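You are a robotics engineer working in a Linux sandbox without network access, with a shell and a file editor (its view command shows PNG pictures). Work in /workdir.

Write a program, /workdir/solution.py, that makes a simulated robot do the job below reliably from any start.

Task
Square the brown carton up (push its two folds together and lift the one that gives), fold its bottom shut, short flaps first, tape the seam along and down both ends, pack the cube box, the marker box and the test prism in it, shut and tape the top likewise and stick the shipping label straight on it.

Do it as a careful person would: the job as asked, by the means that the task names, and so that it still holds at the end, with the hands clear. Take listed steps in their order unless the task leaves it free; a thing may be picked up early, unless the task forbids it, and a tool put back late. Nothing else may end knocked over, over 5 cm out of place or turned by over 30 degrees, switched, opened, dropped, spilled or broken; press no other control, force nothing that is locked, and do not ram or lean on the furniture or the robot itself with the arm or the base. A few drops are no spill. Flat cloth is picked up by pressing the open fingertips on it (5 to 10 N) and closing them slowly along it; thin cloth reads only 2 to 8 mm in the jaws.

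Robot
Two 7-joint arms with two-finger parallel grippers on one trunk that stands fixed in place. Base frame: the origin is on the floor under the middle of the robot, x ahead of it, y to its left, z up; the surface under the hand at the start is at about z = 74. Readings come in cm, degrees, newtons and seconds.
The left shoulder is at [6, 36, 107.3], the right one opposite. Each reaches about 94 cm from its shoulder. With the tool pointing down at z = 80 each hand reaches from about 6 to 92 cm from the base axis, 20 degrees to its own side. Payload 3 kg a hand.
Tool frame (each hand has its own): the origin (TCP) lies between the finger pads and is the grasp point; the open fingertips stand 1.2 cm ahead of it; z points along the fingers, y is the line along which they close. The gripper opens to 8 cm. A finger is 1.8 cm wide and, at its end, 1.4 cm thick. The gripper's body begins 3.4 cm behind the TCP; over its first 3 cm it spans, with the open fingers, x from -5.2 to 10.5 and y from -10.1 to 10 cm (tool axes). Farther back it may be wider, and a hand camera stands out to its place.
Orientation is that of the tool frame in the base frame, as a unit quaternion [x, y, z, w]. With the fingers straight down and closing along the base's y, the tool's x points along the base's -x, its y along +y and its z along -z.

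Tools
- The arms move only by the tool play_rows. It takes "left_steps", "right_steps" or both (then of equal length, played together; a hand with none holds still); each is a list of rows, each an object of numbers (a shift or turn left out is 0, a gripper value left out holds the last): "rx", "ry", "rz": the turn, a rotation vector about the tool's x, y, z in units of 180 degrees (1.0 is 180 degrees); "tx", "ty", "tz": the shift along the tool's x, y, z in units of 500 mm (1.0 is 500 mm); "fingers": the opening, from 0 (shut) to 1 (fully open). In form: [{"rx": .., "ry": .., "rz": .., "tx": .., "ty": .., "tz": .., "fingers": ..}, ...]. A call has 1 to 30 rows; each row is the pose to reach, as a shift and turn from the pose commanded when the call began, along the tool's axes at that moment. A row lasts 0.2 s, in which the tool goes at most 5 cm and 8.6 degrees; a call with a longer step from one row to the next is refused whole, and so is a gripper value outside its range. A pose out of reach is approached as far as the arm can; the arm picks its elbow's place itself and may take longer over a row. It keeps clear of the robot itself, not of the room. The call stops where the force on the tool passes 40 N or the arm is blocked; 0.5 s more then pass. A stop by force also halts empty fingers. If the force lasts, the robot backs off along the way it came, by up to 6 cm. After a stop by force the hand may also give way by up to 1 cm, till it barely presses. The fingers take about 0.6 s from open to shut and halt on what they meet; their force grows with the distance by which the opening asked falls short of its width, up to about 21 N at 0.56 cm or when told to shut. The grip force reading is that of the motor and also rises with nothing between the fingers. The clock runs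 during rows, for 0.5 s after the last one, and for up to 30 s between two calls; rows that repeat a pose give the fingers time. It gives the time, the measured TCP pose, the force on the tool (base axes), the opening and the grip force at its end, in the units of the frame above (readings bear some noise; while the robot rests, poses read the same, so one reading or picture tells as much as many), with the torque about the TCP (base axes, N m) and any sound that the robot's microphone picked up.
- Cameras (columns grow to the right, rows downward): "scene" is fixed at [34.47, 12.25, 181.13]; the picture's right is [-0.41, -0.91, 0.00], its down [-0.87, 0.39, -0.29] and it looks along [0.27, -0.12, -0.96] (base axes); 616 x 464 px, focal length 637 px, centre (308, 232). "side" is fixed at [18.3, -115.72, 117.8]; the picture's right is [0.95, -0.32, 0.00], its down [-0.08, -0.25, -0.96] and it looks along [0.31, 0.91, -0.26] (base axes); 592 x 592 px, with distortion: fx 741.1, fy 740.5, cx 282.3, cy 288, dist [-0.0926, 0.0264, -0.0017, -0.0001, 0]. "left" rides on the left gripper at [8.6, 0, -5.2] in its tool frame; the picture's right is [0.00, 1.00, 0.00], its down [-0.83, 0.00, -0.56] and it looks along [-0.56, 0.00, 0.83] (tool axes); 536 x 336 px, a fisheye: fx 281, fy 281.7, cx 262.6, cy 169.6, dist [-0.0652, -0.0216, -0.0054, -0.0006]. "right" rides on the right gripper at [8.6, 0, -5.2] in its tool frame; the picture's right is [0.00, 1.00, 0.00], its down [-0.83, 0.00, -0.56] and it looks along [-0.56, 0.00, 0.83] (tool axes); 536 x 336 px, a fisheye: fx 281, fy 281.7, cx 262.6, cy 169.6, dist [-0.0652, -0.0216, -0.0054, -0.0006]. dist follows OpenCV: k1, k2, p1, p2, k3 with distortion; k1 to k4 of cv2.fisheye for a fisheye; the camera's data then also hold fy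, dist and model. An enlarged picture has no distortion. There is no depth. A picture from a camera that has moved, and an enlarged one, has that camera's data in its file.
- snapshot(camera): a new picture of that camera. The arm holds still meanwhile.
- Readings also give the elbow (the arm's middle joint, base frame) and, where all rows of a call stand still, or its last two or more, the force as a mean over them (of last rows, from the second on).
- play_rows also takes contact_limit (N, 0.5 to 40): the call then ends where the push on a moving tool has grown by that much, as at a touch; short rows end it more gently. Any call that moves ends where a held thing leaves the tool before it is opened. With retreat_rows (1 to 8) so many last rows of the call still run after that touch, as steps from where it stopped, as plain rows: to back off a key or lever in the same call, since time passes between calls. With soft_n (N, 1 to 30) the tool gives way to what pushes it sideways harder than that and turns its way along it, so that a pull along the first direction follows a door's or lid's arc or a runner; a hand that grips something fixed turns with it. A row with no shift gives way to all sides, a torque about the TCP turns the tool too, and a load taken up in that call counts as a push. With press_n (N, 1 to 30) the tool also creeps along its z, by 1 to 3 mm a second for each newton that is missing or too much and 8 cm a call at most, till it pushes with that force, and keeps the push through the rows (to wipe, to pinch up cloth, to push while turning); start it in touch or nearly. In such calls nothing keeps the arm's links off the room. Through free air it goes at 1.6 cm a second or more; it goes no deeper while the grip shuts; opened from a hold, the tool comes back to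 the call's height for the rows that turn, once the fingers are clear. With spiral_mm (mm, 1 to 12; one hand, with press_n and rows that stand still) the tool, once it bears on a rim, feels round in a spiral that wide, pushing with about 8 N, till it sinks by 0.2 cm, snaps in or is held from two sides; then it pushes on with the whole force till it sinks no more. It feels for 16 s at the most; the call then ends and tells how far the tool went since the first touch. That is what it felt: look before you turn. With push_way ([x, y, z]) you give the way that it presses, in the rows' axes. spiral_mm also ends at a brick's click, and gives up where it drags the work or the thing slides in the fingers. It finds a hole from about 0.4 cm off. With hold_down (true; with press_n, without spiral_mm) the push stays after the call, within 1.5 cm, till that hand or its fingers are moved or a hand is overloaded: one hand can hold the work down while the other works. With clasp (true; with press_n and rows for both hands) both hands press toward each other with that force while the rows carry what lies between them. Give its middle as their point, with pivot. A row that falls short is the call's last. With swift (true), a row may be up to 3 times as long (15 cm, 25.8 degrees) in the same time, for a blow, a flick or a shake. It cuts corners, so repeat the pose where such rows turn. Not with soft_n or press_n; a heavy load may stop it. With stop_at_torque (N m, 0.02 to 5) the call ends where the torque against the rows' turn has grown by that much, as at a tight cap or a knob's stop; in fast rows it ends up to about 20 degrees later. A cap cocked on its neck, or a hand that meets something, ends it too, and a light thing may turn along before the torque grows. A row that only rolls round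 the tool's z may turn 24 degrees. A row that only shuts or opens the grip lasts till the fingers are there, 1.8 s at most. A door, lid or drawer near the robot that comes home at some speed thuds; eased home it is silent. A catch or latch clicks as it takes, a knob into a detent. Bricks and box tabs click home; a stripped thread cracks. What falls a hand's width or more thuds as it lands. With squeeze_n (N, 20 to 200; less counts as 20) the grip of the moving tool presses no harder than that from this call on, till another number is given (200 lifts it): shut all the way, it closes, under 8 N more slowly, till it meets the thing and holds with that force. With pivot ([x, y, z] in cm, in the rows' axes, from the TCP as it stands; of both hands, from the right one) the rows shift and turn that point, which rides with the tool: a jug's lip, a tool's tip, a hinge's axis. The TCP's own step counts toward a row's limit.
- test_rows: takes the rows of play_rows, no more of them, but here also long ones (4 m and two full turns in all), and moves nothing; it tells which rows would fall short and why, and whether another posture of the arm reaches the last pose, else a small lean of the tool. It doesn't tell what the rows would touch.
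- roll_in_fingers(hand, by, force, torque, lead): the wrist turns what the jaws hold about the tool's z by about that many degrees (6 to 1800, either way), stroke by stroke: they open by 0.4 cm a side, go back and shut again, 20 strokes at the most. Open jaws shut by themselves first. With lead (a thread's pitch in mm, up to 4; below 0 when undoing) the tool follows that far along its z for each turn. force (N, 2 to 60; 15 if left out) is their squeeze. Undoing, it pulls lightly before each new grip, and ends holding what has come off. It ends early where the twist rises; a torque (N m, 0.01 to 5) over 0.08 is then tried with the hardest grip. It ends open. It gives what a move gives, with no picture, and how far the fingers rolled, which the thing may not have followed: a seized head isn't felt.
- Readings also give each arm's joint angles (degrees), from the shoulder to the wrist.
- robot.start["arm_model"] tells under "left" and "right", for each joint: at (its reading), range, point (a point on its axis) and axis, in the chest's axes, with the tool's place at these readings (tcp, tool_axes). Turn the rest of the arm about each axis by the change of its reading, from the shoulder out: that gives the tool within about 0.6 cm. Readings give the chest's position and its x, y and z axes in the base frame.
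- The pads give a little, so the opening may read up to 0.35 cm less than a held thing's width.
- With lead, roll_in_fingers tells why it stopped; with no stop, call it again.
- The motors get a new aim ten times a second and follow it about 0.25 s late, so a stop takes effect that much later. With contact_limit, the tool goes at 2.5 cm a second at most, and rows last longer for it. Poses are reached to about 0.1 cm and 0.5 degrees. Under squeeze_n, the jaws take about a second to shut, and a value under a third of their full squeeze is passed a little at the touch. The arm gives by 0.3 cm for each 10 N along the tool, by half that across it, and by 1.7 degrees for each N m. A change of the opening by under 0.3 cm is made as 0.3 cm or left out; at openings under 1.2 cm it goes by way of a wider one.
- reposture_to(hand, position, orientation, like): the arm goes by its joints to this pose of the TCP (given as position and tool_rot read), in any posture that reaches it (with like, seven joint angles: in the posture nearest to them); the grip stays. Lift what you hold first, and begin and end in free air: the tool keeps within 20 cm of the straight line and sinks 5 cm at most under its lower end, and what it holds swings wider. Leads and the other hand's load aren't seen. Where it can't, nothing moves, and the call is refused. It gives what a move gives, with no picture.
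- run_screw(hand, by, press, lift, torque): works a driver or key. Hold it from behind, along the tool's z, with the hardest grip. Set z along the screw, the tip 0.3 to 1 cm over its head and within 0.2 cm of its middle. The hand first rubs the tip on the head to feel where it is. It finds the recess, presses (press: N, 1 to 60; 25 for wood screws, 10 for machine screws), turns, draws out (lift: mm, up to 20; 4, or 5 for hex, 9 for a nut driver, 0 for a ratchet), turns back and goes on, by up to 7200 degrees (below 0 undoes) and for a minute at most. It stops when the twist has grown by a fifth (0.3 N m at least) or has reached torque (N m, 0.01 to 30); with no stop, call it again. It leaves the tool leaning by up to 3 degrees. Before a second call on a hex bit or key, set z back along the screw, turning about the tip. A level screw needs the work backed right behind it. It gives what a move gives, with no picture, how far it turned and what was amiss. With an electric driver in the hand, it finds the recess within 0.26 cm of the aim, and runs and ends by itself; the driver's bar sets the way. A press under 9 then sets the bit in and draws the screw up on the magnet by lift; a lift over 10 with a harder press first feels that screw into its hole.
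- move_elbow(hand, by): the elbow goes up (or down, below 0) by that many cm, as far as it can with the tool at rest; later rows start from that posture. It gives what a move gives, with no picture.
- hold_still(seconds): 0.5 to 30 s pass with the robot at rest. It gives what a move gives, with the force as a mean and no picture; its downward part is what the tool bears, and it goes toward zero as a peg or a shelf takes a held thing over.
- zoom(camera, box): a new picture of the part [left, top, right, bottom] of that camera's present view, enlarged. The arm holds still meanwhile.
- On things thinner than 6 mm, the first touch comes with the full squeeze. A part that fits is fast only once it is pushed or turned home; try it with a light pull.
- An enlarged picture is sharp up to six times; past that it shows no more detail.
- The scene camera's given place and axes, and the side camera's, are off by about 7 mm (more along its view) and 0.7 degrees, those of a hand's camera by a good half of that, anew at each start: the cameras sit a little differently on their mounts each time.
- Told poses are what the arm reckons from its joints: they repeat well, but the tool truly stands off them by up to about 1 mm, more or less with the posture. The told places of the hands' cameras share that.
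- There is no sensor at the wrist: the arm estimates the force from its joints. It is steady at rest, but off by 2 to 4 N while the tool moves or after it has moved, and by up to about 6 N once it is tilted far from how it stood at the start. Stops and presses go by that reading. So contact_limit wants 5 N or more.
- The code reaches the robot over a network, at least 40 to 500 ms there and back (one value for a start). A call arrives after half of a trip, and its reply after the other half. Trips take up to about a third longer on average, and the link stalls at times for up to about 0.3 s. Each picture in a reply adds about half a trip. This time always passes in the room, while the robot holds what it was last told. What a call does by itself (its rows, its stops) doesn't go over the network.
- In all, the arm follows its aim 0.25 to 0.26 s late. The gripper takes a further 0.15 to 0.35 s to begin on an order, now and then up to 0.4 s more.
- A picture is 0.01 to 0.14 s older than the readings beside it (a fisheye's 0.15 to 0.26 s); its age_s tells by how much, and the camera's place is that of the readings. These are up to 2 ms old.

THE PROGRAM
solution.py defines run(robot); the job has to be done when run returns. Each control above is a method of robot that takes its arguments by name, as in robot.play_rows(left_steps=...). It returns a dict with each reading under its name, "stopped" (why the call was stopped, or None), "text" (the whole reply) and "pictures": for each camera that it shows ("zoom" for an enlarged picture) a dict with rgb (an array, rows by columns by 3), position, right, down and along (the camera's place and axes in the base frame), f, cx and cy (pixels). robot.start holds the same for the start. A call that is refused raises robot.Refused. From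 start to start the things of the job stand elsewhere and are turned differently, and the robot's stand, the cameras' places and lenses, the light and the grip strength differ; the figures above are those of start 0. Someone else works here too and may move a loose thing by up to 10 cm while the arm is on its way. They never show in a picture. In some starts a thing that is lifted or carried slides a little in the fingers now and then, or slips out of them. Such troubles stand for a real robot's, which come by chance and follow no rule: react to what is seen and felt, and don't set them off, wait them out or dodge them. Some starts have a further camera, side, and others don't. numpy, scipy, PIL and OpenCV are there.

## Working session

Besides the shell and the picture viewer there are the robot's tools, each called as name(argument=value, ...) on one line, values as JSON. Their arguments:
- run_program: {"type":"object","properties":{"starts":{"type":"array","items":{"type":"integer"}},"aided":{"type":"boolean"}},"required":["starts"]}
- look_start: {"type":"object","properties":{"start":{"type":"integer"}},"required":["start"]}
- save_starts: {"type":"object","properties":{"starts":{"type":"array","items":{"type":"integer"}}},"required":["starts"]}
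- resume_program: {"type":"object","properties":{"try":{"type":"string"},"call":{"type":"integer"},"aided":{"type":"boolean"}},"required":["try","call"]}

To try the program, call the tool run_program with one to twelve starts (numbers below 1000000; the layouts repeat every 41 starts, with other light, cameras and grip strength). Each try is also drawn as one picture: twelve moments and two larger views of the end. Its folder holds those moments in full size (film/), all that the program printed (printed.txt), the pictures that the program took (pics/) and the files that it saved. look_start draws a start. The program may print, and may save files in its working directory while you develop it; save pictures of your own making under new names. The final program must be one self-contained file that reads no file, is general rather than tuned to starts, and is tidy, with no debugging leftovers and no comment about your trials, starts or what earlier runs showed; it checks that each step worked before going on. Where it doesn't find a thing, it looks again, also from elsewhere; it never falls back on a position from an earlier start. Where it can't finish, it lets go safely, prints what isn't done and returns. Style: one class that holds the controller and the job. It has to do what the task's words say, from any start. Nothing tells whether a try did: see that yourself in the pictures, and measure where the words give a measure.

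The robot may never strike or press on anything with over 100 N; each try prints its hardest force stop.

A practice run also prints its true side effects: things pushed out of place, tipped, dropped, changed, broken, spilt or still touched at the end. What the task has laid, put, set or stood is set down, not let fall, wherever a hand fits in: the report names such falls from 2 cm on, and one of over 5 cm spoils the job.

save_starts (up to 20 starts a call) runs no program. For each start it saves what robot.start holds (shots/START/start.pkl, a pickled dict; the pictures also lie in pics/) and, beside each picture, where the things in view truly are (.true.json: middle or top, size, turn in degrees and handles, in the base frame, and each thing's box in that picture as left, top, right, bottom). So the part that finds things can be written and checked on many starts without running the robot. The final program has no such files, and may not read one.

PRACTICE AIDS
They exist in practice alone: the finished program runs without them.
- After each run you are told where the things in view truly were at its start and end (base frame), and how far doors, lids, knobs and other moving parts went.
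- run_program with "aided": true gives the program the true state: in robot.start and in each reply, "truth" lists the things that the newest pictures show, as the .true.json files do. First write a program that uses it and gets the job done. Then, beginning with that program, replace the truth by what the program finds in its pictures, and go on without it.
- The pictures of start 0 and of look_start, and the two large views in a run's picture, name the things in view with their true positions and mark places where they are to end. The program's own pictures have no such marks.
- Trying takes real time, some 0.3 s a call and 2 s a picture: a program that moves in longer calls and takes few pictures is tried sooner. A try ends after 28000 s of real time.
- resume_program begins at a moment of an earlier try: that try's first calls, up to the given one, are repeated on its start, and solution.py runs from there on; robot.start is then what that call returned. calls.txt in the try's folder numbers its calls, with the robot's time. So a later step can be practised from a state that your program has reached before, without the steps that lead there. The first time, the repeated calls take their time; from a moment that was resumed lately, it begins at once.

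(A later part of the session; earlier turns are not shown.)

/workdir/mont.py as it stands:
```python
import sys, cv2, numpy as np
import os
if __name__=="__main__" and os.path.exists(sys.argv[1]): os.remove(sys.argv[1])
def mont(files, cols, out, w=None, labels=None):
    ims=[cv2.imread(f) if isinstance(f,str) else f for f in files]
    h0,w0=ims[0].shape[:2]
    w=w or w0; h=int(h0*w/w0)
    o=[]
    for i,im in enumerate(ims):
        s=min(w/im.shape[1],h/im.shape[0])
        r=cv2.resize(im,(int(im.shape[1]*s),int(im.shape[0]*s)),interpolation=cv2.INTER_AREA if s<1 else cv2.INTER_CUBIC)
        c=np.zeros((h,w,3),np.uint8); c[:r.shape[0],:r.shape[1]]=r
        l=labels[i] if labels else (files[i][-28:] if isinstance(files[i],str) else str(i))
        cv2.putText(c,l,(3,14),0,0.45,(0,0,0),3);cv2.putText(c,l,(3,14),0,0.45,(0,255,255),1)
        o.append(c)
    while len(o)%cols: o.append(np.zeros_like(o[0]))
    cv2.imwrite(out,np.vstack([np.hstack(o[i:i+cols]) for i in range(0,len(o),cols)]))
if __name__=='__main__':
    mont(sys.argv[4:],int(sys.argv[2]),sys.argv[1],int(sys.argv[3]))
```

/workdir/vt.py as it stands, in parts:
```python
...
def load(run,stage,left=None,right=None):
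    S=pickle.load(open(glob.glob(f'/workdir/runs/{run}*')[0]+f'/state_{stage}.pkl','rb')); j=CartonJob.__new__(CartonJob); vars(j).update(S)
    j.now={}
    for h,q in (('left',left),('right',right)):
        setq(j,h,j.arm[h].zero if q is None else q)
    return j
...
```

```bash
cd /workdir; for i in 16 17 18 19 21; do echo "#### e$i"; cat old/e$i.py; done; for r in 031 032 033 034 035 036 037; do echo "## $r"; cut -c1-200 runs/${r}_start0/printed.txt | head -32; done
```

```text
#### e16
def run(robot):
    b=Bot(robot); b.sidepic=b.snap('side'); c=standing(b); top=92.55; hold=A([c[0]-7,c[1],top+1.2])
    p,R=b.pose('right'); P=raise_gun(p,R@GT.T,[62,-45])
    b.go(left=(hold-Z*.8,DOWN),step=.7,hold=3); b.st()
    for k in(2,6,12):
        b.go(right=P[{2:0,6:2,12:6}[k]:k],step=2,turn=5,hold=2); b.snap('side'); gst(b,k)
    far=c[0]+11.35+1.5; w0=gun([far+1.5,c[1],top-5.5],0)
    b.go(right=[gun([far,-30,top],0),gun([far+2,c[1],top+3],0),w0],step=2,turn=5,hold=3); b.snap('side'); gst(b,'at wall'); b.q()
    for d in(.8,.4,0,-.4,-.8,-1.2):
        b.go(right=gun([far+d,c[1],top-5.5],0),step=.3,hold=3); b.snap('side'); gst(b,d); b.angles()
    side_zoom(b,[far,c[1],top-3])
#### e17
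def run(robot):
    b=Bot(robot); b.sidepic=b.snap('side'); c=A([53.3,-5.05]); top=92.55; xe=64.7; r=1.15
    def at(x,z,psi): return gun([x,c[1],z],psi)
    b.go(right=[at(xe+r-.7,87.05,0),at(xe+r-.7,top-2.5,0)],step=.5,hold=2); gst(b,'up1')
    b.go(right=[at(xe+r-.7,top,0)],step=.5,hold=2); gst(b,'up2'); side_zoom(b,[xe,c[1],top-1],45)
    b.go(right=[at(xe+(r-.7)*cd(a),top+(r-.3)*sd(a),a/9) for a in(20,40,60,90)],step=.4,hold=2); gst(b,'edge'); b.snap('side'); b.angles()
    for x in(62,58):
        b.go(right=at(x,top+r-.3,10),step=.6,hold=2); gst(b,x); b.snap('side'); b.angles()
    side_zoom(b,[xe-3,c[1],top],45); b.snap('scene'); print(b.T.keys())
#### e18
def run(robot):
    b=Bot(robot); b.sidepic=b.snap('side'); c=A([53.3,-5.05]); top=92.55; xe=64.7; xn=41.95; r=1.15
    def at(x,z,psi): return gun([x,c[1],z],psi)
    b.go(right=[at(xe+r-.5,87.05,0),at(xe+r-.5,top,0)],step=.5,hold=1); gst(b,'up')
    b.go(right=[at(xe+(r-.5)*cd(a),top+(r-.35)*sd(a),-a/13) for a in(20,40,60,90)],step=.4,hold=2); b.snap('side'); gst(b,'edge')
    b.go(right=at(58,top+r-.35,-7),step=.6,hold=2); b.snap('side'); gst(b,58); side_zoom(b,[xe-3,c[1],top],45)
    p,R=b.pose('left'); b.go(left=(p+Z*3,R),step=.5,hold=2); b.snap('side'); b.angles('left up'); gst(b,58)
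    H=A([c[0],c[1],92.2]); w=pusher(H,Y,8,90,2.3,40,0)
    b.go(left=(p+A([-3,14,8]),R,0))
    Q=rank('left',[(w[0]+A([0,8,8]),w[1]),w],show=1,other=A(b.r['right_joint angles'])); goq(b,'left',Q[0])
    b.go(left=[(w[0]+Z,w[1]),(w[0]-Z*.3,w[1])],step=1.5,hold=3); b.st('B')
    b.go(right=at(50,top+r-.35,-7),step=.6,hold=2); b.snap('side'); gst(b,50)
    b.go(right=at(xn+.5,top+r-.35,-7),step=.6,hold=2); b.snap('side'); gst(b,'near edge'); b.angles(); b.q()
    b.go(right=[at(xn-(r-.3)*sd(a),top+(r-.3)*cd(a),-7+a*67/90) for a in range(10,91,10)],step=.6,turn=4,hold=2); b.snap('side'); gst(b,'round'); b.q()
    b.go(right=at(xn-r+.4,top-5.5,60),step=.5,hold=2); b.snap('side'); gst(b,'down'); b.q(); b.angles(); side_zoom(b,[xn,c[1],top-2],45)
#### e19
def run(robot):
    b=Bot(robot); b.sidepic=b.snap('side'); c=A([53.3,-5.05]); top=92.55; xe=64.7; xn=41.95; r=1.15
    def at(x,z,psi): return gun([x,c[1],z],psi)
    b.go(right=[at(xe+r-.4,87.05,0),at(xe+r-.4,top+r+.3,0)],step=.5,hold=1); b.snap('side'); gst(b,'up')
    b.go(right=at(xe-1.5,top+r+.3,-3),step=.4,hold=2); b.snap('side'); gst(b,'over'); side_zoom(b,[xe-2,c[1],top],35)
    b.go(right=at(xe-2,top+r-.3,-5),step=.3,hold=2); b.snap('side'); gst(b,'down')
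    for x in(60,57,54):
        b.go(right=at(x,top+r-.3,-5),step=.5,hold=2); b.snap('side'); gst(b,x)
    side_zoom(b,[xe-6,c[1],top],50)
#### e21
def run(robot):
    b=Bot(robot); b.sidepic=b.snap('side'); c=A([53.3,-5.05]); top=92.55; xe=64.7; xn=41.95; r=1.3
    def at(x,z,psi): return gun([x,c[1],z],psi)
    for psi in(-14,-22,-30,-38):
        b.go(right=[at(xe+r+.7,top-4,psi)],step=.5,turn=3,hold=2); gst(b,'free %d'%psi)
        b.go(right=[at(xe+r-.5,top-4,psi)],step=.3,hold=2); gst(b,'touch')
        r_=b.go(right=[at(xe+r-.5,top-1.,psi)],step=.4,hold=2); gst(b,'up'); b.snap('side')
        if 'heard' in r_['text']: break
        b.go(right=[at(xe+r+.7,top-1,psi)],step=.5)
    b.go(right=[at(xe+r-.5,top+r+.3,psi)],step=.4,hold=2); b.snap('side'); gst(b,'top'); side_zoom(b,[xe,c[1],top],45)
## 031
[2] up1 roller [64.98 -5.13 90.07] F [ 6.8  3.7 -3. ] M [-0.28, -0.26, 0.28] hd [ 0.24 -0.34 -0.05] ce [ 9.43  1.82 -0.23] L [-1.2  1.6 15.7]
[3] up2 roller [64.95 -5.1  92.55] F [ 4.6  2.6 -2.3] M [-0.33, -0.21, 0.11] hd [ 0.2  -0.33 -0.02] ce [ 9.48  1.79 -0.19] L [-1.1  1.3 15.7]
   ! 5 None ['heard: rip']
[5] edge roller [64.55 -5.11 93.53] F [7.4 2.8 1.6] M [-0.3, -0.24, 0.4] hd [ 0.27 -0.24 -0.03] ce [ 9.51  1.67 -0.13] L [-0.9  1.1 15.9]
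     C [53.7, 3.1, 87.1] 179.0 90 walls [88.2, 91.8, 88.2] bot LRFB [90.0, 90.8, 90.3, 90.3] top [None, -0.0, 0.7, 1.1]
[7] 62 roller [62.15 -5.09 93.62] F [8.3 2.6 3.3] M [-0.46, -0.55, 0.27] hd [ 0.36 -0.78 -0.01] ce [ 9.44  2.26 -0.11] L [-1.   1.3 15.9]
     C [53.7, 3.1, 87.1] 179.0 90 walls [88.2, 91.8, 88.2] bot LRFB [90.0, 90.8, 90.3, 90.3] top [None, -0.0, 0.7, 1.1]
   ! 9 None ['heard: rip']
[9] 58 roller [57.79 -5.03 93.89] F [7.1 3.3 7.8] M [-0.48, -0.21, 0.61] hd [ 0.6  -1.04 -0.05] ce [ 9.41  2.56 -0.13] L [-0.4  1.1 15.5]
     C [53.7, 3.1, 87.1] 179.0 90 walls [88.2, 91.8, 88.2] bot LRFB [90.3, 90.8, 90.3, 90.3] top [None, -0.0, 0.8, 1.1]
dict_keys(['brown carton', 'cube box', 'inside', 'marker box', 'test prism', 'shipping label', 'right bottom flap', 'red tape gun', 'right wall', 'back bottom flap', 'front bottom flap', 'back wall', 
## 032
[2] up roller [65.16 -5.07 92.61] F [ 7.   3.5 -1.8] M [-0.33, -0.23, 0.45] hd [ 0.17 -0.29 -0.  ] ce [ 9.45  1.81 -0.17] L [-1.2  1.2 15.8]
   ! 3 None ['heard: rip']
[4] edge roller [64.59 -4.96 93.51] F [7.  3.1 4.8] M [-0.42, -0.27, -0.01] hd [ 0.2  -0.3  -0.01] ce [ 9.51  1.81 -0.16] L [-1.   1.5 15.6]
   ! 5 None ['heard: rip']
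[6] 58 roller [58.37 -5.07 93.35] F [10.5  3.5 -1.9] M [-0.34, -0.86, 0.19] hd [ 0.82 -1.84 -0.05] ce [ 8.8   3.28 -0.14] L [-1.9  1.7 16.1]
   ! 8 None ['heard: rip']
    left up C [49.4, 3.5, 87.1] -178.0 90 walls [88.1, 91.9, 88.1] bot LRFB [89.1, 90.6, 68.6, 67.2] top [None, -0.0, 0.7, 1.0]
[9] 58 roller [57.87 -5.   93.4 ] F [ 6.8  3.  -1.9] M [-0.44, -0.04, 0.4] hd [ 0.87 -0.99 -0.09] ce [ 9.66  2.7  -0.15] L [-0.2  0.8  2.3]
left sc 11.8 marg 42 gap 8.4 err 0.00 sp 4 [  21   -1    1  132   56   46 -107] [  26   13    6  127   66   35 -112]
   goq left 2 gap 8.4 lowest 101.0
   at [25.9, -0.6, -3.6, 132.3, 55.2, 46.3, -106.7] [  21.   -1.    1.  132.   56.   46. -107.] 544.1
[13] B t=547.3 | l [53.28  0.69 93.91] F[-1.2  0.2  4.9] g0.0 | r [ 63.75  -5.43 111.  ] F[ 2.7  2.7 -2.3] g2.2
[15] 50 roller [50.03 -5.22 93.57] F [ 8.8  2.2 -2. ] M [-0.57, -0.43, 0.43] hd [ 1.37 -0.92 -0.24] ce [10.19  2.7   0.13] L [-3.6  1.6  5.9]
[17] near edge roller [42.08 -5.09 93.82] F [ 3.8  3.8 -1.3] M [-0.25, 0.14, 0.25] hd [ 2.   -0.06 -1.14] ce [11.05  1.64  1.39] L [-1.1  1.   5.5]
     C [48.5, 11.5, 87.2] 142.0 90 walls [87.6, 92.4, 87.8] bot LRFB [89.7, 90.5, 89.9, 52.9] top [-0.0, -0.0, 0.1, 0.5]
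   q [25.0, 13.4, 7.3, 126.9, 65.3, 35.3, -112.3] [-75.4, 49.5, 102.0, 142.1, 74.8, 36.0, 52.7]
[21] round roller [40.74 -5.07 93.04] F [ 3.7  2.9 -0.3] M [-0.44, 0.53, 0.2] hd [ 1.84 -0.18 -1.12] ce [10.84  1.52  1.44] L [-0.9  1.4  6.6]
   q [25.0, 13.4, 7.4, 126.9, 65.5, 35.1, -112.4] [-89.4, 62.3, 118.7, 172.4, 105.1, 24.9, -43.5]
[23] down roller [40.69 -5.13 87.55] F [ 5.   2.8 -1.2] M [-0.34, 0.55, 0.49] hd [ 1.79 -0.22 -1.11] ce [10.8   1.48  1.33] L [-1.2  1.3  5.8]
   q [24.9, 13.4, 7.4, 126.9, 65.5, 35.1, -112.4] [-83.5, 54.4, 104.5, 171.7, 103.8, 33.4, -53.7]
     C [48.5, 11.5, 87.1] 142.0 90 walls [87.6, 92.4, 87.8] bot LRFB [89.8, 90.5, 90.1, 53.2] top [-0.0, -0.0, -0.0, 0.6]
## 033
[3] up roller [65.   -5.   94.05] F [ 4.2  4.  -2. ] M [-0.4, 0.13, 0.4] hd [ 0.17 -0.11  0.01] ce [ 9.54  1.6  -0.15] L [-1.1  1.2 15.6]
[5] over roller [62.74 -5.11 94.12] F [4.2 4.1 0.3] M [-0.41, 0.21, 0.3] hd [ 0.28 -0.07  0.04] ce [ 9.58  1.64 -0.18] L [-1.   1.5 15.8]
   ! 7 None ['heard: rip']
[8] down roller [62.07 -5.05 94.  ] F [ 5.5  3.2 14.1] M [-0.61, 0.64, 0.5] hd [ 0.21 -0.    0.01] ce [ 9.58  1.63 -0.17] L [-0.5  0.9 15.2]
   ! 9 None ['heard: rip']
[10] 60 roller [59.35 -5.02 93.97] F [ 5.5  2.8 11.8] M [-0.57, 0.63, 0.33] hd [ 0.26 -0.04 -0.08] ce [ 9.64  1.52 -0.15] L [-0.2  1.3 15.2]
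   ! 11 None ['heard: rip']
[12] 57 roller [56.43 -5.01 93.98] F [ 7.3  4.2 10.7] M [-0.45, 0.59, 0.59] hd [0.27 0.   0.01] ce [ 9.65  1.56 -0.15] L [-0.3  0.8 15.2]
   ! 13 None ['heard: rip']
[14] 54 roller [53.43 -5.03 93.99] F [5.5 3.2 7.1] M [-0.32, 0.42, 0.33] hd [ 0.21 -0.01  0.04] ce [ 9.58  1.6  -0.14] L [-0.7  1.3 15.4]
## 034
   ! 2 None ['right hand out of reach, approached as far as the arm can: row 3 (row 3: the arm would meet the other arm; short by 0.5 cm and 1.0 degrees)']
   ! off right 2.27 6.8 [-60.9, 47.8, 87.9, 124.7, 66.1, 41.6, 56.0]
[2] s roller [53.56 -5.   93.74] F [ 5.6  2.3 10.9] M [-0.53, 0.45, 0.35] hd [ 0.26  0.04 -0.05] ce [ 9.58  1.47 -0.12] L [-0.2  1.  15. ]
   ! 3 None ['left hand out of reach, approached as far as the arm can: row 2 (row 2: the arm would meet the other arm; short by 0.5 cm and 0.0 degrees)']
   ! off left 2.98 0.2 [33.1, 14.8, 12.7, 121.0, -4.8, 44.4, 48.6]
    left up C [53.7, 3.2, 87.1] 179.0 90 walls [None, 91.8, 88.2] bot LRFB [90.4, 90.8, 90.3, 90.3] top [None, -0.0, 1.3, 0.5]
[4] 58 roller [53.58 -4.89 93.73] F [ 4.4  2.9 11.1] M [-0.4, 0.48, 0.22] hd [ 0.25  0.02 -0.04] ce [ 9.57  1.55 -0.07] L [1.5 0.  5.9]
   ! off left 3.16 0.3 [26.7, -8.2, 9.2, 142.0, 1.9, 45.9, 34.6]
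left sc 11.8 marg 45 gap 8.0 err 0.00 sp 4 [   1    2   21  129   54   47 -106] [   7   17   25  124   58   32 -108]
   goq left 2 gap 8.0 lowest 99.0
   at [14.2, 2.2, 7.3, 128.9, 54.2, 46.8, -106.6] [   1.    2.   21.  129.   54.   47. -106.] 551.5
[8] B t=554.6 | l [55.27  0.66 93.92] F[-2.3  1.4  8.7] g0.0 | r [ 58.23  -5.37 111.83] F[ 4.8  3.9 10.2] g2.24
   ! 9 None ['heard: rip']
   ! off right 2.42 6.6 [-78.4, 50.2, 106.5, 144.1, 75.3, 34.3, 47.7]
[10] near edge roller [42.96 -5.15 94.44] F [ 5.6  2.9 -2. ] M [-0.4, 0.16, 0.41] hd [ 0.24 -0.15 -0.04] ce [ 9.6   1.61 -0.03] L [-2.4  1.9  9. ]
     C [53.7, 3.1, 87.1] 179.0 90 walls [88.2, 91.8, 88.2] bot LRFB [90.0, 90.8, 90.3, 90.3] top [-0.0, -0.0, 0.9, 0.5]
   q [18.9, 15.9, 12.6, 123.8, 61.9, 34.7, -110.6] [-78.4, 50.2, 106.5, 144.1, 75.3, 34.3, 47.7]
   ! off right 3.2 6.5 [-89.7, 64.0, 121.8, 171.0, 102.9, 22.6, -32.9]
   ! off right 3.14 6.4 [-89.9, 64.0, 122.0, 171.1, 103.2, 22.4, -33.1]
[13] round roller [40.63 -5.19 93.73] F [ 4.1  4.5 -0.6] M [-0.47, 0.45, 0.21] hd [ 0.08 -0.17  0.07] ce [ 9.42  1.49 -0.  ] L [-2.   1.9  8.9]
   q [18.9, 15.9, 12.6, 123.8, 61.9, 34.6, -110.6] [-89.9, 64.0, 122.0, 171.1, 103.2, 22.4, -33.1]
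   ! off right 3.08 6.4 [-89.2, 62.9, 120.0, 170.6, 102.4, 23.4, -34.0]
[15] press roller [41.09 -5.14 93.09] F [ 3.5  3.3 -0.2] M [-0.55, 0.49, 0.31] hd [ 0.09 -0.11  0.02] ce [ 9.43  1.55 -0.05] L [-1.8  1.6  8.9]
   ! 16 None ['heard: snap, rip']
   ! off right 2.88 6.4 [-85.3, 57.5, 108.7, 171.0, 102.8, 29.6, -44.1]
[17] down roller [40.6  -5.17 88.21] F [ 5.1  4.2 -0.9] M [-0.48, 0.39, 0.52] hd [ 0.01 -0.19  0.09] ce [9.43 1.52 0.02] L [0.1 1.6 8. ]
   q [18.9, 16.0, 12.6, 123.7, 62.0, 34.6, -110.6] [-85.3, 57.5, 108.7, 171.0, 102.8, 29.6, -44.1]
     C [53.8, 3.2, 87.1] 179.0 90 walls [88.2, 91.8, 88.2] bot LRFB [90.0, 90.8, 90.3, 90.2] top [-0.0, -0.0, 1.1, 0.5]
## 035
[2] free -8 roller [66.73 -4.99 88.53] F [ 2.3  2.3 -1.4] M [-0.49, 0.14, 0.06] hd [ 0.14 -0.1  -0.  ] ce [ 9.49  1.62 -0.2 ] L [-1.   1.2 15.8]
[3] touch roller [65.97 -5.03 88.5 ] F [ 8.5  4.1 -1.9] M [-0.32, -0.11, 0.49] hd [ 0.12 -0.15  0.02] ce [ 9.48  1.61 -0.17] L [-1.2  1.4 15.9]
[4] up roller [65.91 -5.1  91.38] F [ 6.7  2.8 -2.6] M [-0.21, -0.45, 0.28] hd [ 0.09 -0.07  0.03] ce [ 9.45  1.68 -0.19] L [-1.4  1.6 15.8]
[7] top roller [65.57 -5.04 94.18] F [ 4.6  2.7 -2.8] M [-0.32, 0.29, 0.23] hd [ 0.19 -0.13  0.05] ce [ 9.53  1.69 -0.15] L [-0.9  1.2 15.5]
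## 036
[2] free -14 roller [66.73 -4.92 88.55] F [ 2.7  3.6 -1.7] M [-0.5, 0.23, 0.2] hd [ 0.12 -0.06 -0.02] ce [ 9.5   1.58 -0.18] L [-1.   1.1 15.6]
[3] touch roller [65.92 -5.02 88.39] F [ 8.1  3.7 -1.6] M [-0.38, -0.3, 0.36] hd [ 0.14 -0.13 -0.02] ce [ 9.49  1.62 -0.19] L [-1.4  1.4 15.7]
[4] up roller [65.83 -4.99 91.51] F [ 5.8  3.  -2.3] M [-0.39, -0.28, 0.16] hd [ 0.13 -0.16  0.01] ce [ 9.46  1.64 -0.15] L [-1.   1.5 15.9]
[7] free -22 roller [66.72 -5.04 88.54] F [ 3.4  3.8 -0.9] M [-0.5, 0.07, 0.38] hd [ 0.16 -0.06 -0.02] ce [ 9.49  1.67 -0.21] L [-1.   1.2 15.7]
[8] touch roller [65.91 -5.   88.38] F [ 7.6  2.5 -0.4] M [-0.5, -0.35, 0.29] hd [ 0.13 -0.08 -0.03] ce [ 9.51  1.7  -0.22] L [-1.3  1.4 15.8]
[9] up roller [65.84 -5.1  91.4 ] F [ 7.5  3.6 -1.9] M [-0.23, -0.33, 0.33] hd [ 0.19 -0.08 -0.01] ce [ 9.47  1.71 -0.2 ] L [-1.2  1.5 15.7]
[12] free -30 roller [66.76 -4.99 88.57] F [ 5.1  3.6 -0.3] M [-0.53, -0.01, 0.37] hd [ 0.18 -0.04 -0.02] ce [ 9.58  1.68 -0.2 ] L [-0.8  1.3 15.9]
[13] touch roller [65.96 -5.03 88.35] F [ 7.9  3.8 -1.1] M [-0.27, -0.49, 0.29] hd [ 0.24 -0.11  0.01] ce [ 9.52  1.71 -0.17] L [-1.1  1.1 15.9]
[14] up roller [65.88 -5.12 91.37] F [ 7.   4.3 -2.8] M [-0.37, -0.26, 0.26] hd [ 0.21 -0.08 -0.04] ce [ 9.54  1.67 -0.24] L [-1.2  1.3 15.8]
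[17] free -38 roller [66.8  -4.97 88.48] F [2.3 3.8 0.9] M [-0.72, -0.19, 0.04] hd [ 0.15 -0.07  0.02] ce [ 9.57  1.65 -0.19] L [-1.3  2.2 16.7]
   ! 18 None ['heard: rip']
[18] touch roller [65.8  -5.09 88.42] F [ 8.2  3.9 -1.4] M [-0.32, -0.47, 0.43] hd [ 0.17 -0.16 -0.01] ce [ 9.49  1.79 -0.21] L [-1.3  1.7 15.9]
[19] up roller [65.78 -5.11 91.44] F [ 6.8  2.7 -2.4] M [-0.38, -0.58, 0.3] hd [ 0.17 -0.14  0.01] ce [ 9.5   1.82 -0.19] L [-1.2  1.3 15.9]
[23] top roller [65.52 -5.05 94.11] F [ 4.6  3.3 -2.3] M [-0.27, -0.01, 0.32] hd [ 0.19 -0.04 -0.  ] ce [ 9.6   1.73 -0.21] L [-1.1  1.4 15.8]
## 037
[3] free roller [53.84 -5.03 94.25] F [ 3.4  2.6 -2.1] M [-0.37, 0.19, 0.37] hd [ 0.24 -0.14 -0.02] ce [ 9.56  1.57 -0.08] L [ 0.9 -0.1  0.8]
[5] down roller [52.73 -5.07 93.88] F [5.1 2.6 8.2] M [-0.3, 0.38, 0.32] hd [ 0.23 -0.08 -0.06] ce [ 9.61  1.64 -0.07] L [0.4 1.  0.5]
      C [53.7, 3.2, 87.1] 179.0 90 [90.3, 90.3]
   ! 6 None ['heard: rip, rip, rip']
[7] near edge roller [42.61 -5.11 93.86] F [6.6 2.9 9.1] M [-0.66, 0.29, 0.45] hd [ 0.26 -0.1  -0.01] ce [ 9.62  1.56 -0.04] L [0.3 0.5 0.7]
      C [53.4, 3.2, 87.4] 179.0 90 [90.3, 90.3]
[9] tilt roller [42.43 -5.1  93.82] F [3.7 3.4 5.8] M [-0.45, 0.0, 0.35] hd [ 0.2  -0.2   0.03] ce [ 9.55  1.59 -0.05] L [0.1 0.3 0.9]
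      C [53.7, 3.1, 87.1] 179.0 90 [90.3, 90.3]
[11] edge roller [41.43 -5.18 93.79] F [4.7 3.7 7.6] M [-0.36, -0.04, 0.26] hd [ 0.14 -0.21  0.02] ce [ 9.59  1.51 -0.09] L [ 0.4 -0.3  1.3]
      C [53.1, 3.2, 87.6] 179.0 90 [90.3, 90.3]
[13] past roller [40.22 -5.23 93.52] F [ 5.2  3.9 -1.5] M [-0.4, 0.52, 0.41] hd [ 0.16 -0.16  0.  ] ce [ 9.51  1.56 -0.03] L [-0.2  0.1  1.8]
      C [53.7, 3.1, 87.1] 179.0 90 [90.3, 90.3]
[16] turn roller [39.97 -5.16 93.52] F [ 4.3  2.9 -1. ] M [-0.42, 0.41, 0.43] hd [-0.   -0.15  0.05] ce [ 9.36  1.55 -0.04] L [0.2 0.9 1.6]
      C [53.7, 3.1, 87.1] 179.0 90 [90.3, 90.3]
[19] low roller [40.18 -5.23 91.92] F [3.  4.1 0. ] M [-0.4, 0.36, 0.2] hd [-0.01 -0.15  0.08] ce [ 9.35  1.55 -0.01] L [0.2 1.1 1.5]
      C [53.7, 3.1, 87.1] 179.0 90 [90.3, 90.3]
[21] wall roller [41.14 -5.22 89.55] F [ 2.4  3.  -1.1] M [-0.35, 0.44, 0.15] hd [ 0.04 -0.16  0.08] ce [ 9.4   1.54 -0.01] L [0.3 1.8 0. ]
      C [54.1, 3.1, 87.1] 180.0 90 [90.2, 90.3]
[24] wall2 roller [42.15 -5.2  86.73] F [ 3.4  3.7 -1.5] M [-0.42, 0.52, 0.29] hd [ 0.02 -0.15  0.1 ] ce [9.38 1.55 0.01] L [0.6 1.7 0.4]
      C [55.0, 3.1, 87.1] -179.0 90 [90.2, 90.3]
   q [21.9, -24.0, 1.3, 146.1, 0.6, 57.8, 22.7] [-76.5, 64.0, 91.7, 170.1, 102.1, 25.1, -72.7]
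[27] 58 roller [42.46 -5.2  86.85] F [ 2.1  3.1 -1.9] M [-0.41, 0.31, 0.06] hd [ 0.06 -0.15  0.05] ce [ 9.38  1.54 -0.07] L [1.4 1.4 1.3]
      C [55.2, 3.2, 87.1] -179.0 90 [90.2, 90.3]
[29] 48 roller [42.44 -5.19 86.86] F [ 3.2  2.8 -2.3] M [-0.32, 0.47, 0.23] hd [ 0.08 -0.22  0.04] ce [ 9.44  1.5  -0.06] L [0.  2.2 1.4]
      C [55.3, 3.2, 87.1] -179.0 90 [90.2, 90.3]
[31] 38 roller [42.36 -5.28 86.85] F [ 2.6  3.5 -2.1] M [-0.22, 0.37, 0.22] hd [ 0.17 -0.19 -0.01] ce [ 9.5   1.56 -0.06] L [-0.5  1.3  0.8]
      C [55.4, 3.2, 87.1] -179.0 90 [90.2, 90.3]
[34] away roller [38.82 -5.23 86.88] F [ 4.4  2.9 -1.8] M [-0.46, 0.28, 0.26] hd [ 0.09 -0.14  0.09] ce [ 9.51  1.52 -0.04] L [-0.8  1.5  0.8]
      C [55.4, 3.2, 87.1] -179.0 90 [90.2, 90.3]
```

```bash
cd /workdir; cat vt.py; cat > /tmp/lay.py <<'E'
import pickle,glob,json,numpy as np
for n in range(40):
    T={}
    for f in glob.glob(f'/workdir/shots/{n}/pics/*.true.json'):
        d=json.load(open(f)); d=d if isinstance(d,list) else d.get('things',d)
        for t in d: T[t['name']]=t
    o=f'{n:2d} '
    for k,t in T.items():
        if 'flap' in k or 'wall' in k or 'inside' in k: continue
        c=t.get('centre',t.get('top')); o+=f"{k.split()[-1][:4] if 'box' not in k else k[:4]}({c[0]:.0f},{c[1]:.0f},{t.get('yaw',0):.0f}) "
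    print(o)
E
python /tmp/lay.py
```

```text
"""offline harness for survey pictures"""
import pickle,glob,time,numpy as np,cv2
from mont import mont
np.set_printoptions(precision=2,suppress=True,linewidth=170)
src=''.join(open(f).read() for f in sorted(glob.glob('/workdir/src/*.py')))
exec(compile(src,'job','exec'),globals())
class R0:
    def __init__(s,n): s.start=pickle.load(open(f'/workdir/shots/{n%41 if n%41<40 else 0}/start.pkl','rb'))
def survey(n):
    d=pickle.load(open(f'/workdir/runs/038_start{n}/survey.pkl','rb')); j=CartonJob(R0(n)); V=[]
    for h,p,T,r in d: j.now=r; V.append(j.develop(h,p))
    return j,V,d[-1][2]
def show(view,solids=None,mask=None):
    im=view.rgb[:,:,::-1].copy(); im[view.hidden>.5]//=2
    if mask is not None: cv2.drawContours(im,cv2.findContours(np.uint8(mask),cv2.RETR_LIST,cv2.CHAIN_APPROX_NONE)[0],-1,(255,0,255),1)
    if solids is not None:
        for p in outline(view,solids)[1]: cv2.circle(im,np.int32(p+.5).tolist(),0,(0,255,0),-1)
    return im
def load(run,stage,left=None,right=None):
    S=pickle.load(open(glob.glob(f'/workdir/runs/{run}*')[0]+f'/state_{stage}.pkl','rb')); j=CartonJob.__new__(CartonJob); vars(j).update(S)
    j.now={}
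    for h,q in (('left',left),('right',right)):
        setq(j,h,j.arm[h].zero if q is None else q)
    return j
def setq(j,h,q):
    q=np.array(q,float); p,R=tool_pose(j.arm[h],q); j.now[h+'_joint angles']=q; j.now[h+'_position']=p; j.now[h+'_tool_rot']=Rotation.from_matrix(R).as_quat(); j.now[h+'_grip_width']=4; j.aim[h]=(p,R)
 0 cart(59,-11,-86) cube(46,42,-3) mark(51,20,110) pris(58,36,150) labe(72,24,-61) 
 1 cart(64,-10,-77) cube(61,10,113) mark(77,16,-13) pris(62,29,125) labe(76,30,-108) gun(75,-47,24) 
 2 cart(50,-9,-108) cube(37,33,165) mark(46,14,22) pris(33,14,-94) labe(58,20,-90) feed(61,20,-90) 
 3 cart(64,-3,-103) cube(50,22,-137) mark(62,22,10) pris(65,33,-98) labe(78,23,-125) 
 4 cart(57,-10,-95) cube(48,9,-156) mark(66,11,-156) pris(51,27,147) labe(72,24,-97) feed(75,24,-97) gun(60,-43,-18) 
 5 cart(58,-17,-106) cube(52,9,46) mark(62,37,-66) pris(52,22,83) labe(65,10,-70) feed(68,11,-70) 
 6 cart(62,-8,-78) cube(56,14,-105) mark(68,11,166) pris(57,27,-102) labe(79,27,-127) feed(81,25,-127) 
 7 cart(72,-16,-69) cube(57,12,123) mark(72,10,-45) pris(68,27,138) labe(85,23,-109) feed(87,22,-109) 
 8 cart(66,-2,-79) cube(49,13,38) mark(63,21,15) pris(53,30,-159) labe(76,18,-78) 
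 9 cart(59,-6,-72) cube(54,19,-22) mark(71,33,43) pris(55,34,-29) labe(71,19,-126) feed(73,18,-126) 
10 cart(66,-8,-106) cube(50,19,70) mark(67,18,10) pris(65,34,-64) labe(78,20,-90) 
11 cart(62,-13,-105) cube(45,9,99) mark(64,14,-58) pris(54,25,143) labe(63,27,-89) feed(66,27,-89) leaf(86,-12,-97) 
12 cart(68,3,-90) cube(80,42,153) mark(84,19,168) pris(56,32,146) labe(83,30,-90) 
13 cart(66,-8,-89) cube(52,23,-45) mark(56,10,175) pris(65,29,-102) labe(76,28,-100) 
14 cart(63,-6,-97) cube(65,23,-107) mark(78,33,99) pris(56,25,14) labe(88,24,-65) 
15 cart(58,-8,-90) cube(60,32,-172) mark(44,17,-167) pris(48,35,137) labe(68,20,-90) feed(71,20,-90) 
16 cart(63,-3,-100) cube(57,21,-118) mark(61,40,80) pris(48,35,128) labe(72,22,-104) 
17 cart(73,-4,-95) cube(57,9,-112) mark(68,22,173) pris(61,40,64) labe(88,27,-94) 
18 cart(60,-7,-84) cube(62,32,-111) mark(43,14,134) pris(55,18,20) labe(68,20,-90) feed(71,20,-90) 
19 cube(48,25,-9) mark(64,21,140) pris(60,37,-178) labe(69,40,-88) 
20 cart(58,-2,-90) cube(45,19,-30) mark(59,22,-94) pris(58,38,-10) labe(73,25,-90) 
21 cart(58,3,-90) cube(64,43,6) mark(49,20,-30) pris(51,43,-119) labe(73,30,-90) 
22 cart(68,-7,-76) cube(66,32,22) mark(65,16,45) pris(52,6,10) labe(90,13,-51) gun(67,-49,3) 
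23 cart(56,-9,-4) cube(47,21,-107) mark(62,13,-163) pris(50,36,-10) labe(76,16,-118) feed(78,14,-118) 
24 cart(52,-7,-90) cube(44,22,173) mark(56,14,56) pris(49,34,129) labe(68,20,-90) feed(71,20,-90) 
25 cube(70,15,-119) mark(69,36,-111) pris(63,25,-104) labe(85,22,-83) 
26 cart(54,-5,-71) cube(47,27,82) mark(57,19,60) pris(56,34,-153) labe(73,19,-108) 
27 cart(68,-6,-67) cube(52,9,-179) mark(69,17,-71) pris(53,22,24) labe(78,27,-85) 
28 cart(49,-14,-57) cube(69,2,-80) mark(51,11,60) pris(46,31,76) labe(71,22,-74) feed(74,23,-74) gun(57,-52,-6) 
29 cart(62,-7,-90) cube(51,20,0) mark(60,21,-80) pris(53,33,-51) labe(78,20,-90) 
30 cube(55,4,-4) mark(60,18,-72) pris(56,31,-108) labe(81,20,-116) gun(70,-47,-21) 
31 cube(54,42,13) mark(69,42,150) pris(59,28,8) labe(73,30,-90) feed(76,30,-90) 
32 cart(66,-12,-83) cube(74,17,-98) mark(76,33,-88) pris(66,28,-67) labe(83,20,-90) 
33 cart(57,-8,-109) cube(49,36,-100) mark(54,11,-28) pris(60,37,84) labe(66,20,-91) 
34 cart(50,-4,-89) cube(32,7,51) mark(42,15,106) pris(36,29,-48) labe(62,17,-114) feed(65,16,-114) 
35 cart(64,2,-94) cube(84,15,-19) mark(52,43,-92) pris(68,36,-136) labe(83,31,-83) gun(65,-41,24) 
36 cart(69,3,-81) cube(50,22,-28) mark(66,38,-140) pris(55,41,2) labe(78,30,-90) gun(65,-38,5) 
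37 cart(54,-1,-16) cube(60,18,7) mark(48,36,174) pris(60,41,-130) labe(73,28,-103) feed(76,27,-103) gun(63,-46,29) 
38 cart(60,2,-83) cube(68,38,97) mark(68,22,40) pris(53,21,78) labe(80,25,-114) 
39 cart(51,-7,-37) cube(59,31,-15) mark(42,15,25) pris(42,34,-173) labe(62,14,-65) gun(55,-47,9) leaf(88,-25,-102) feed(65,15,-65) 
```

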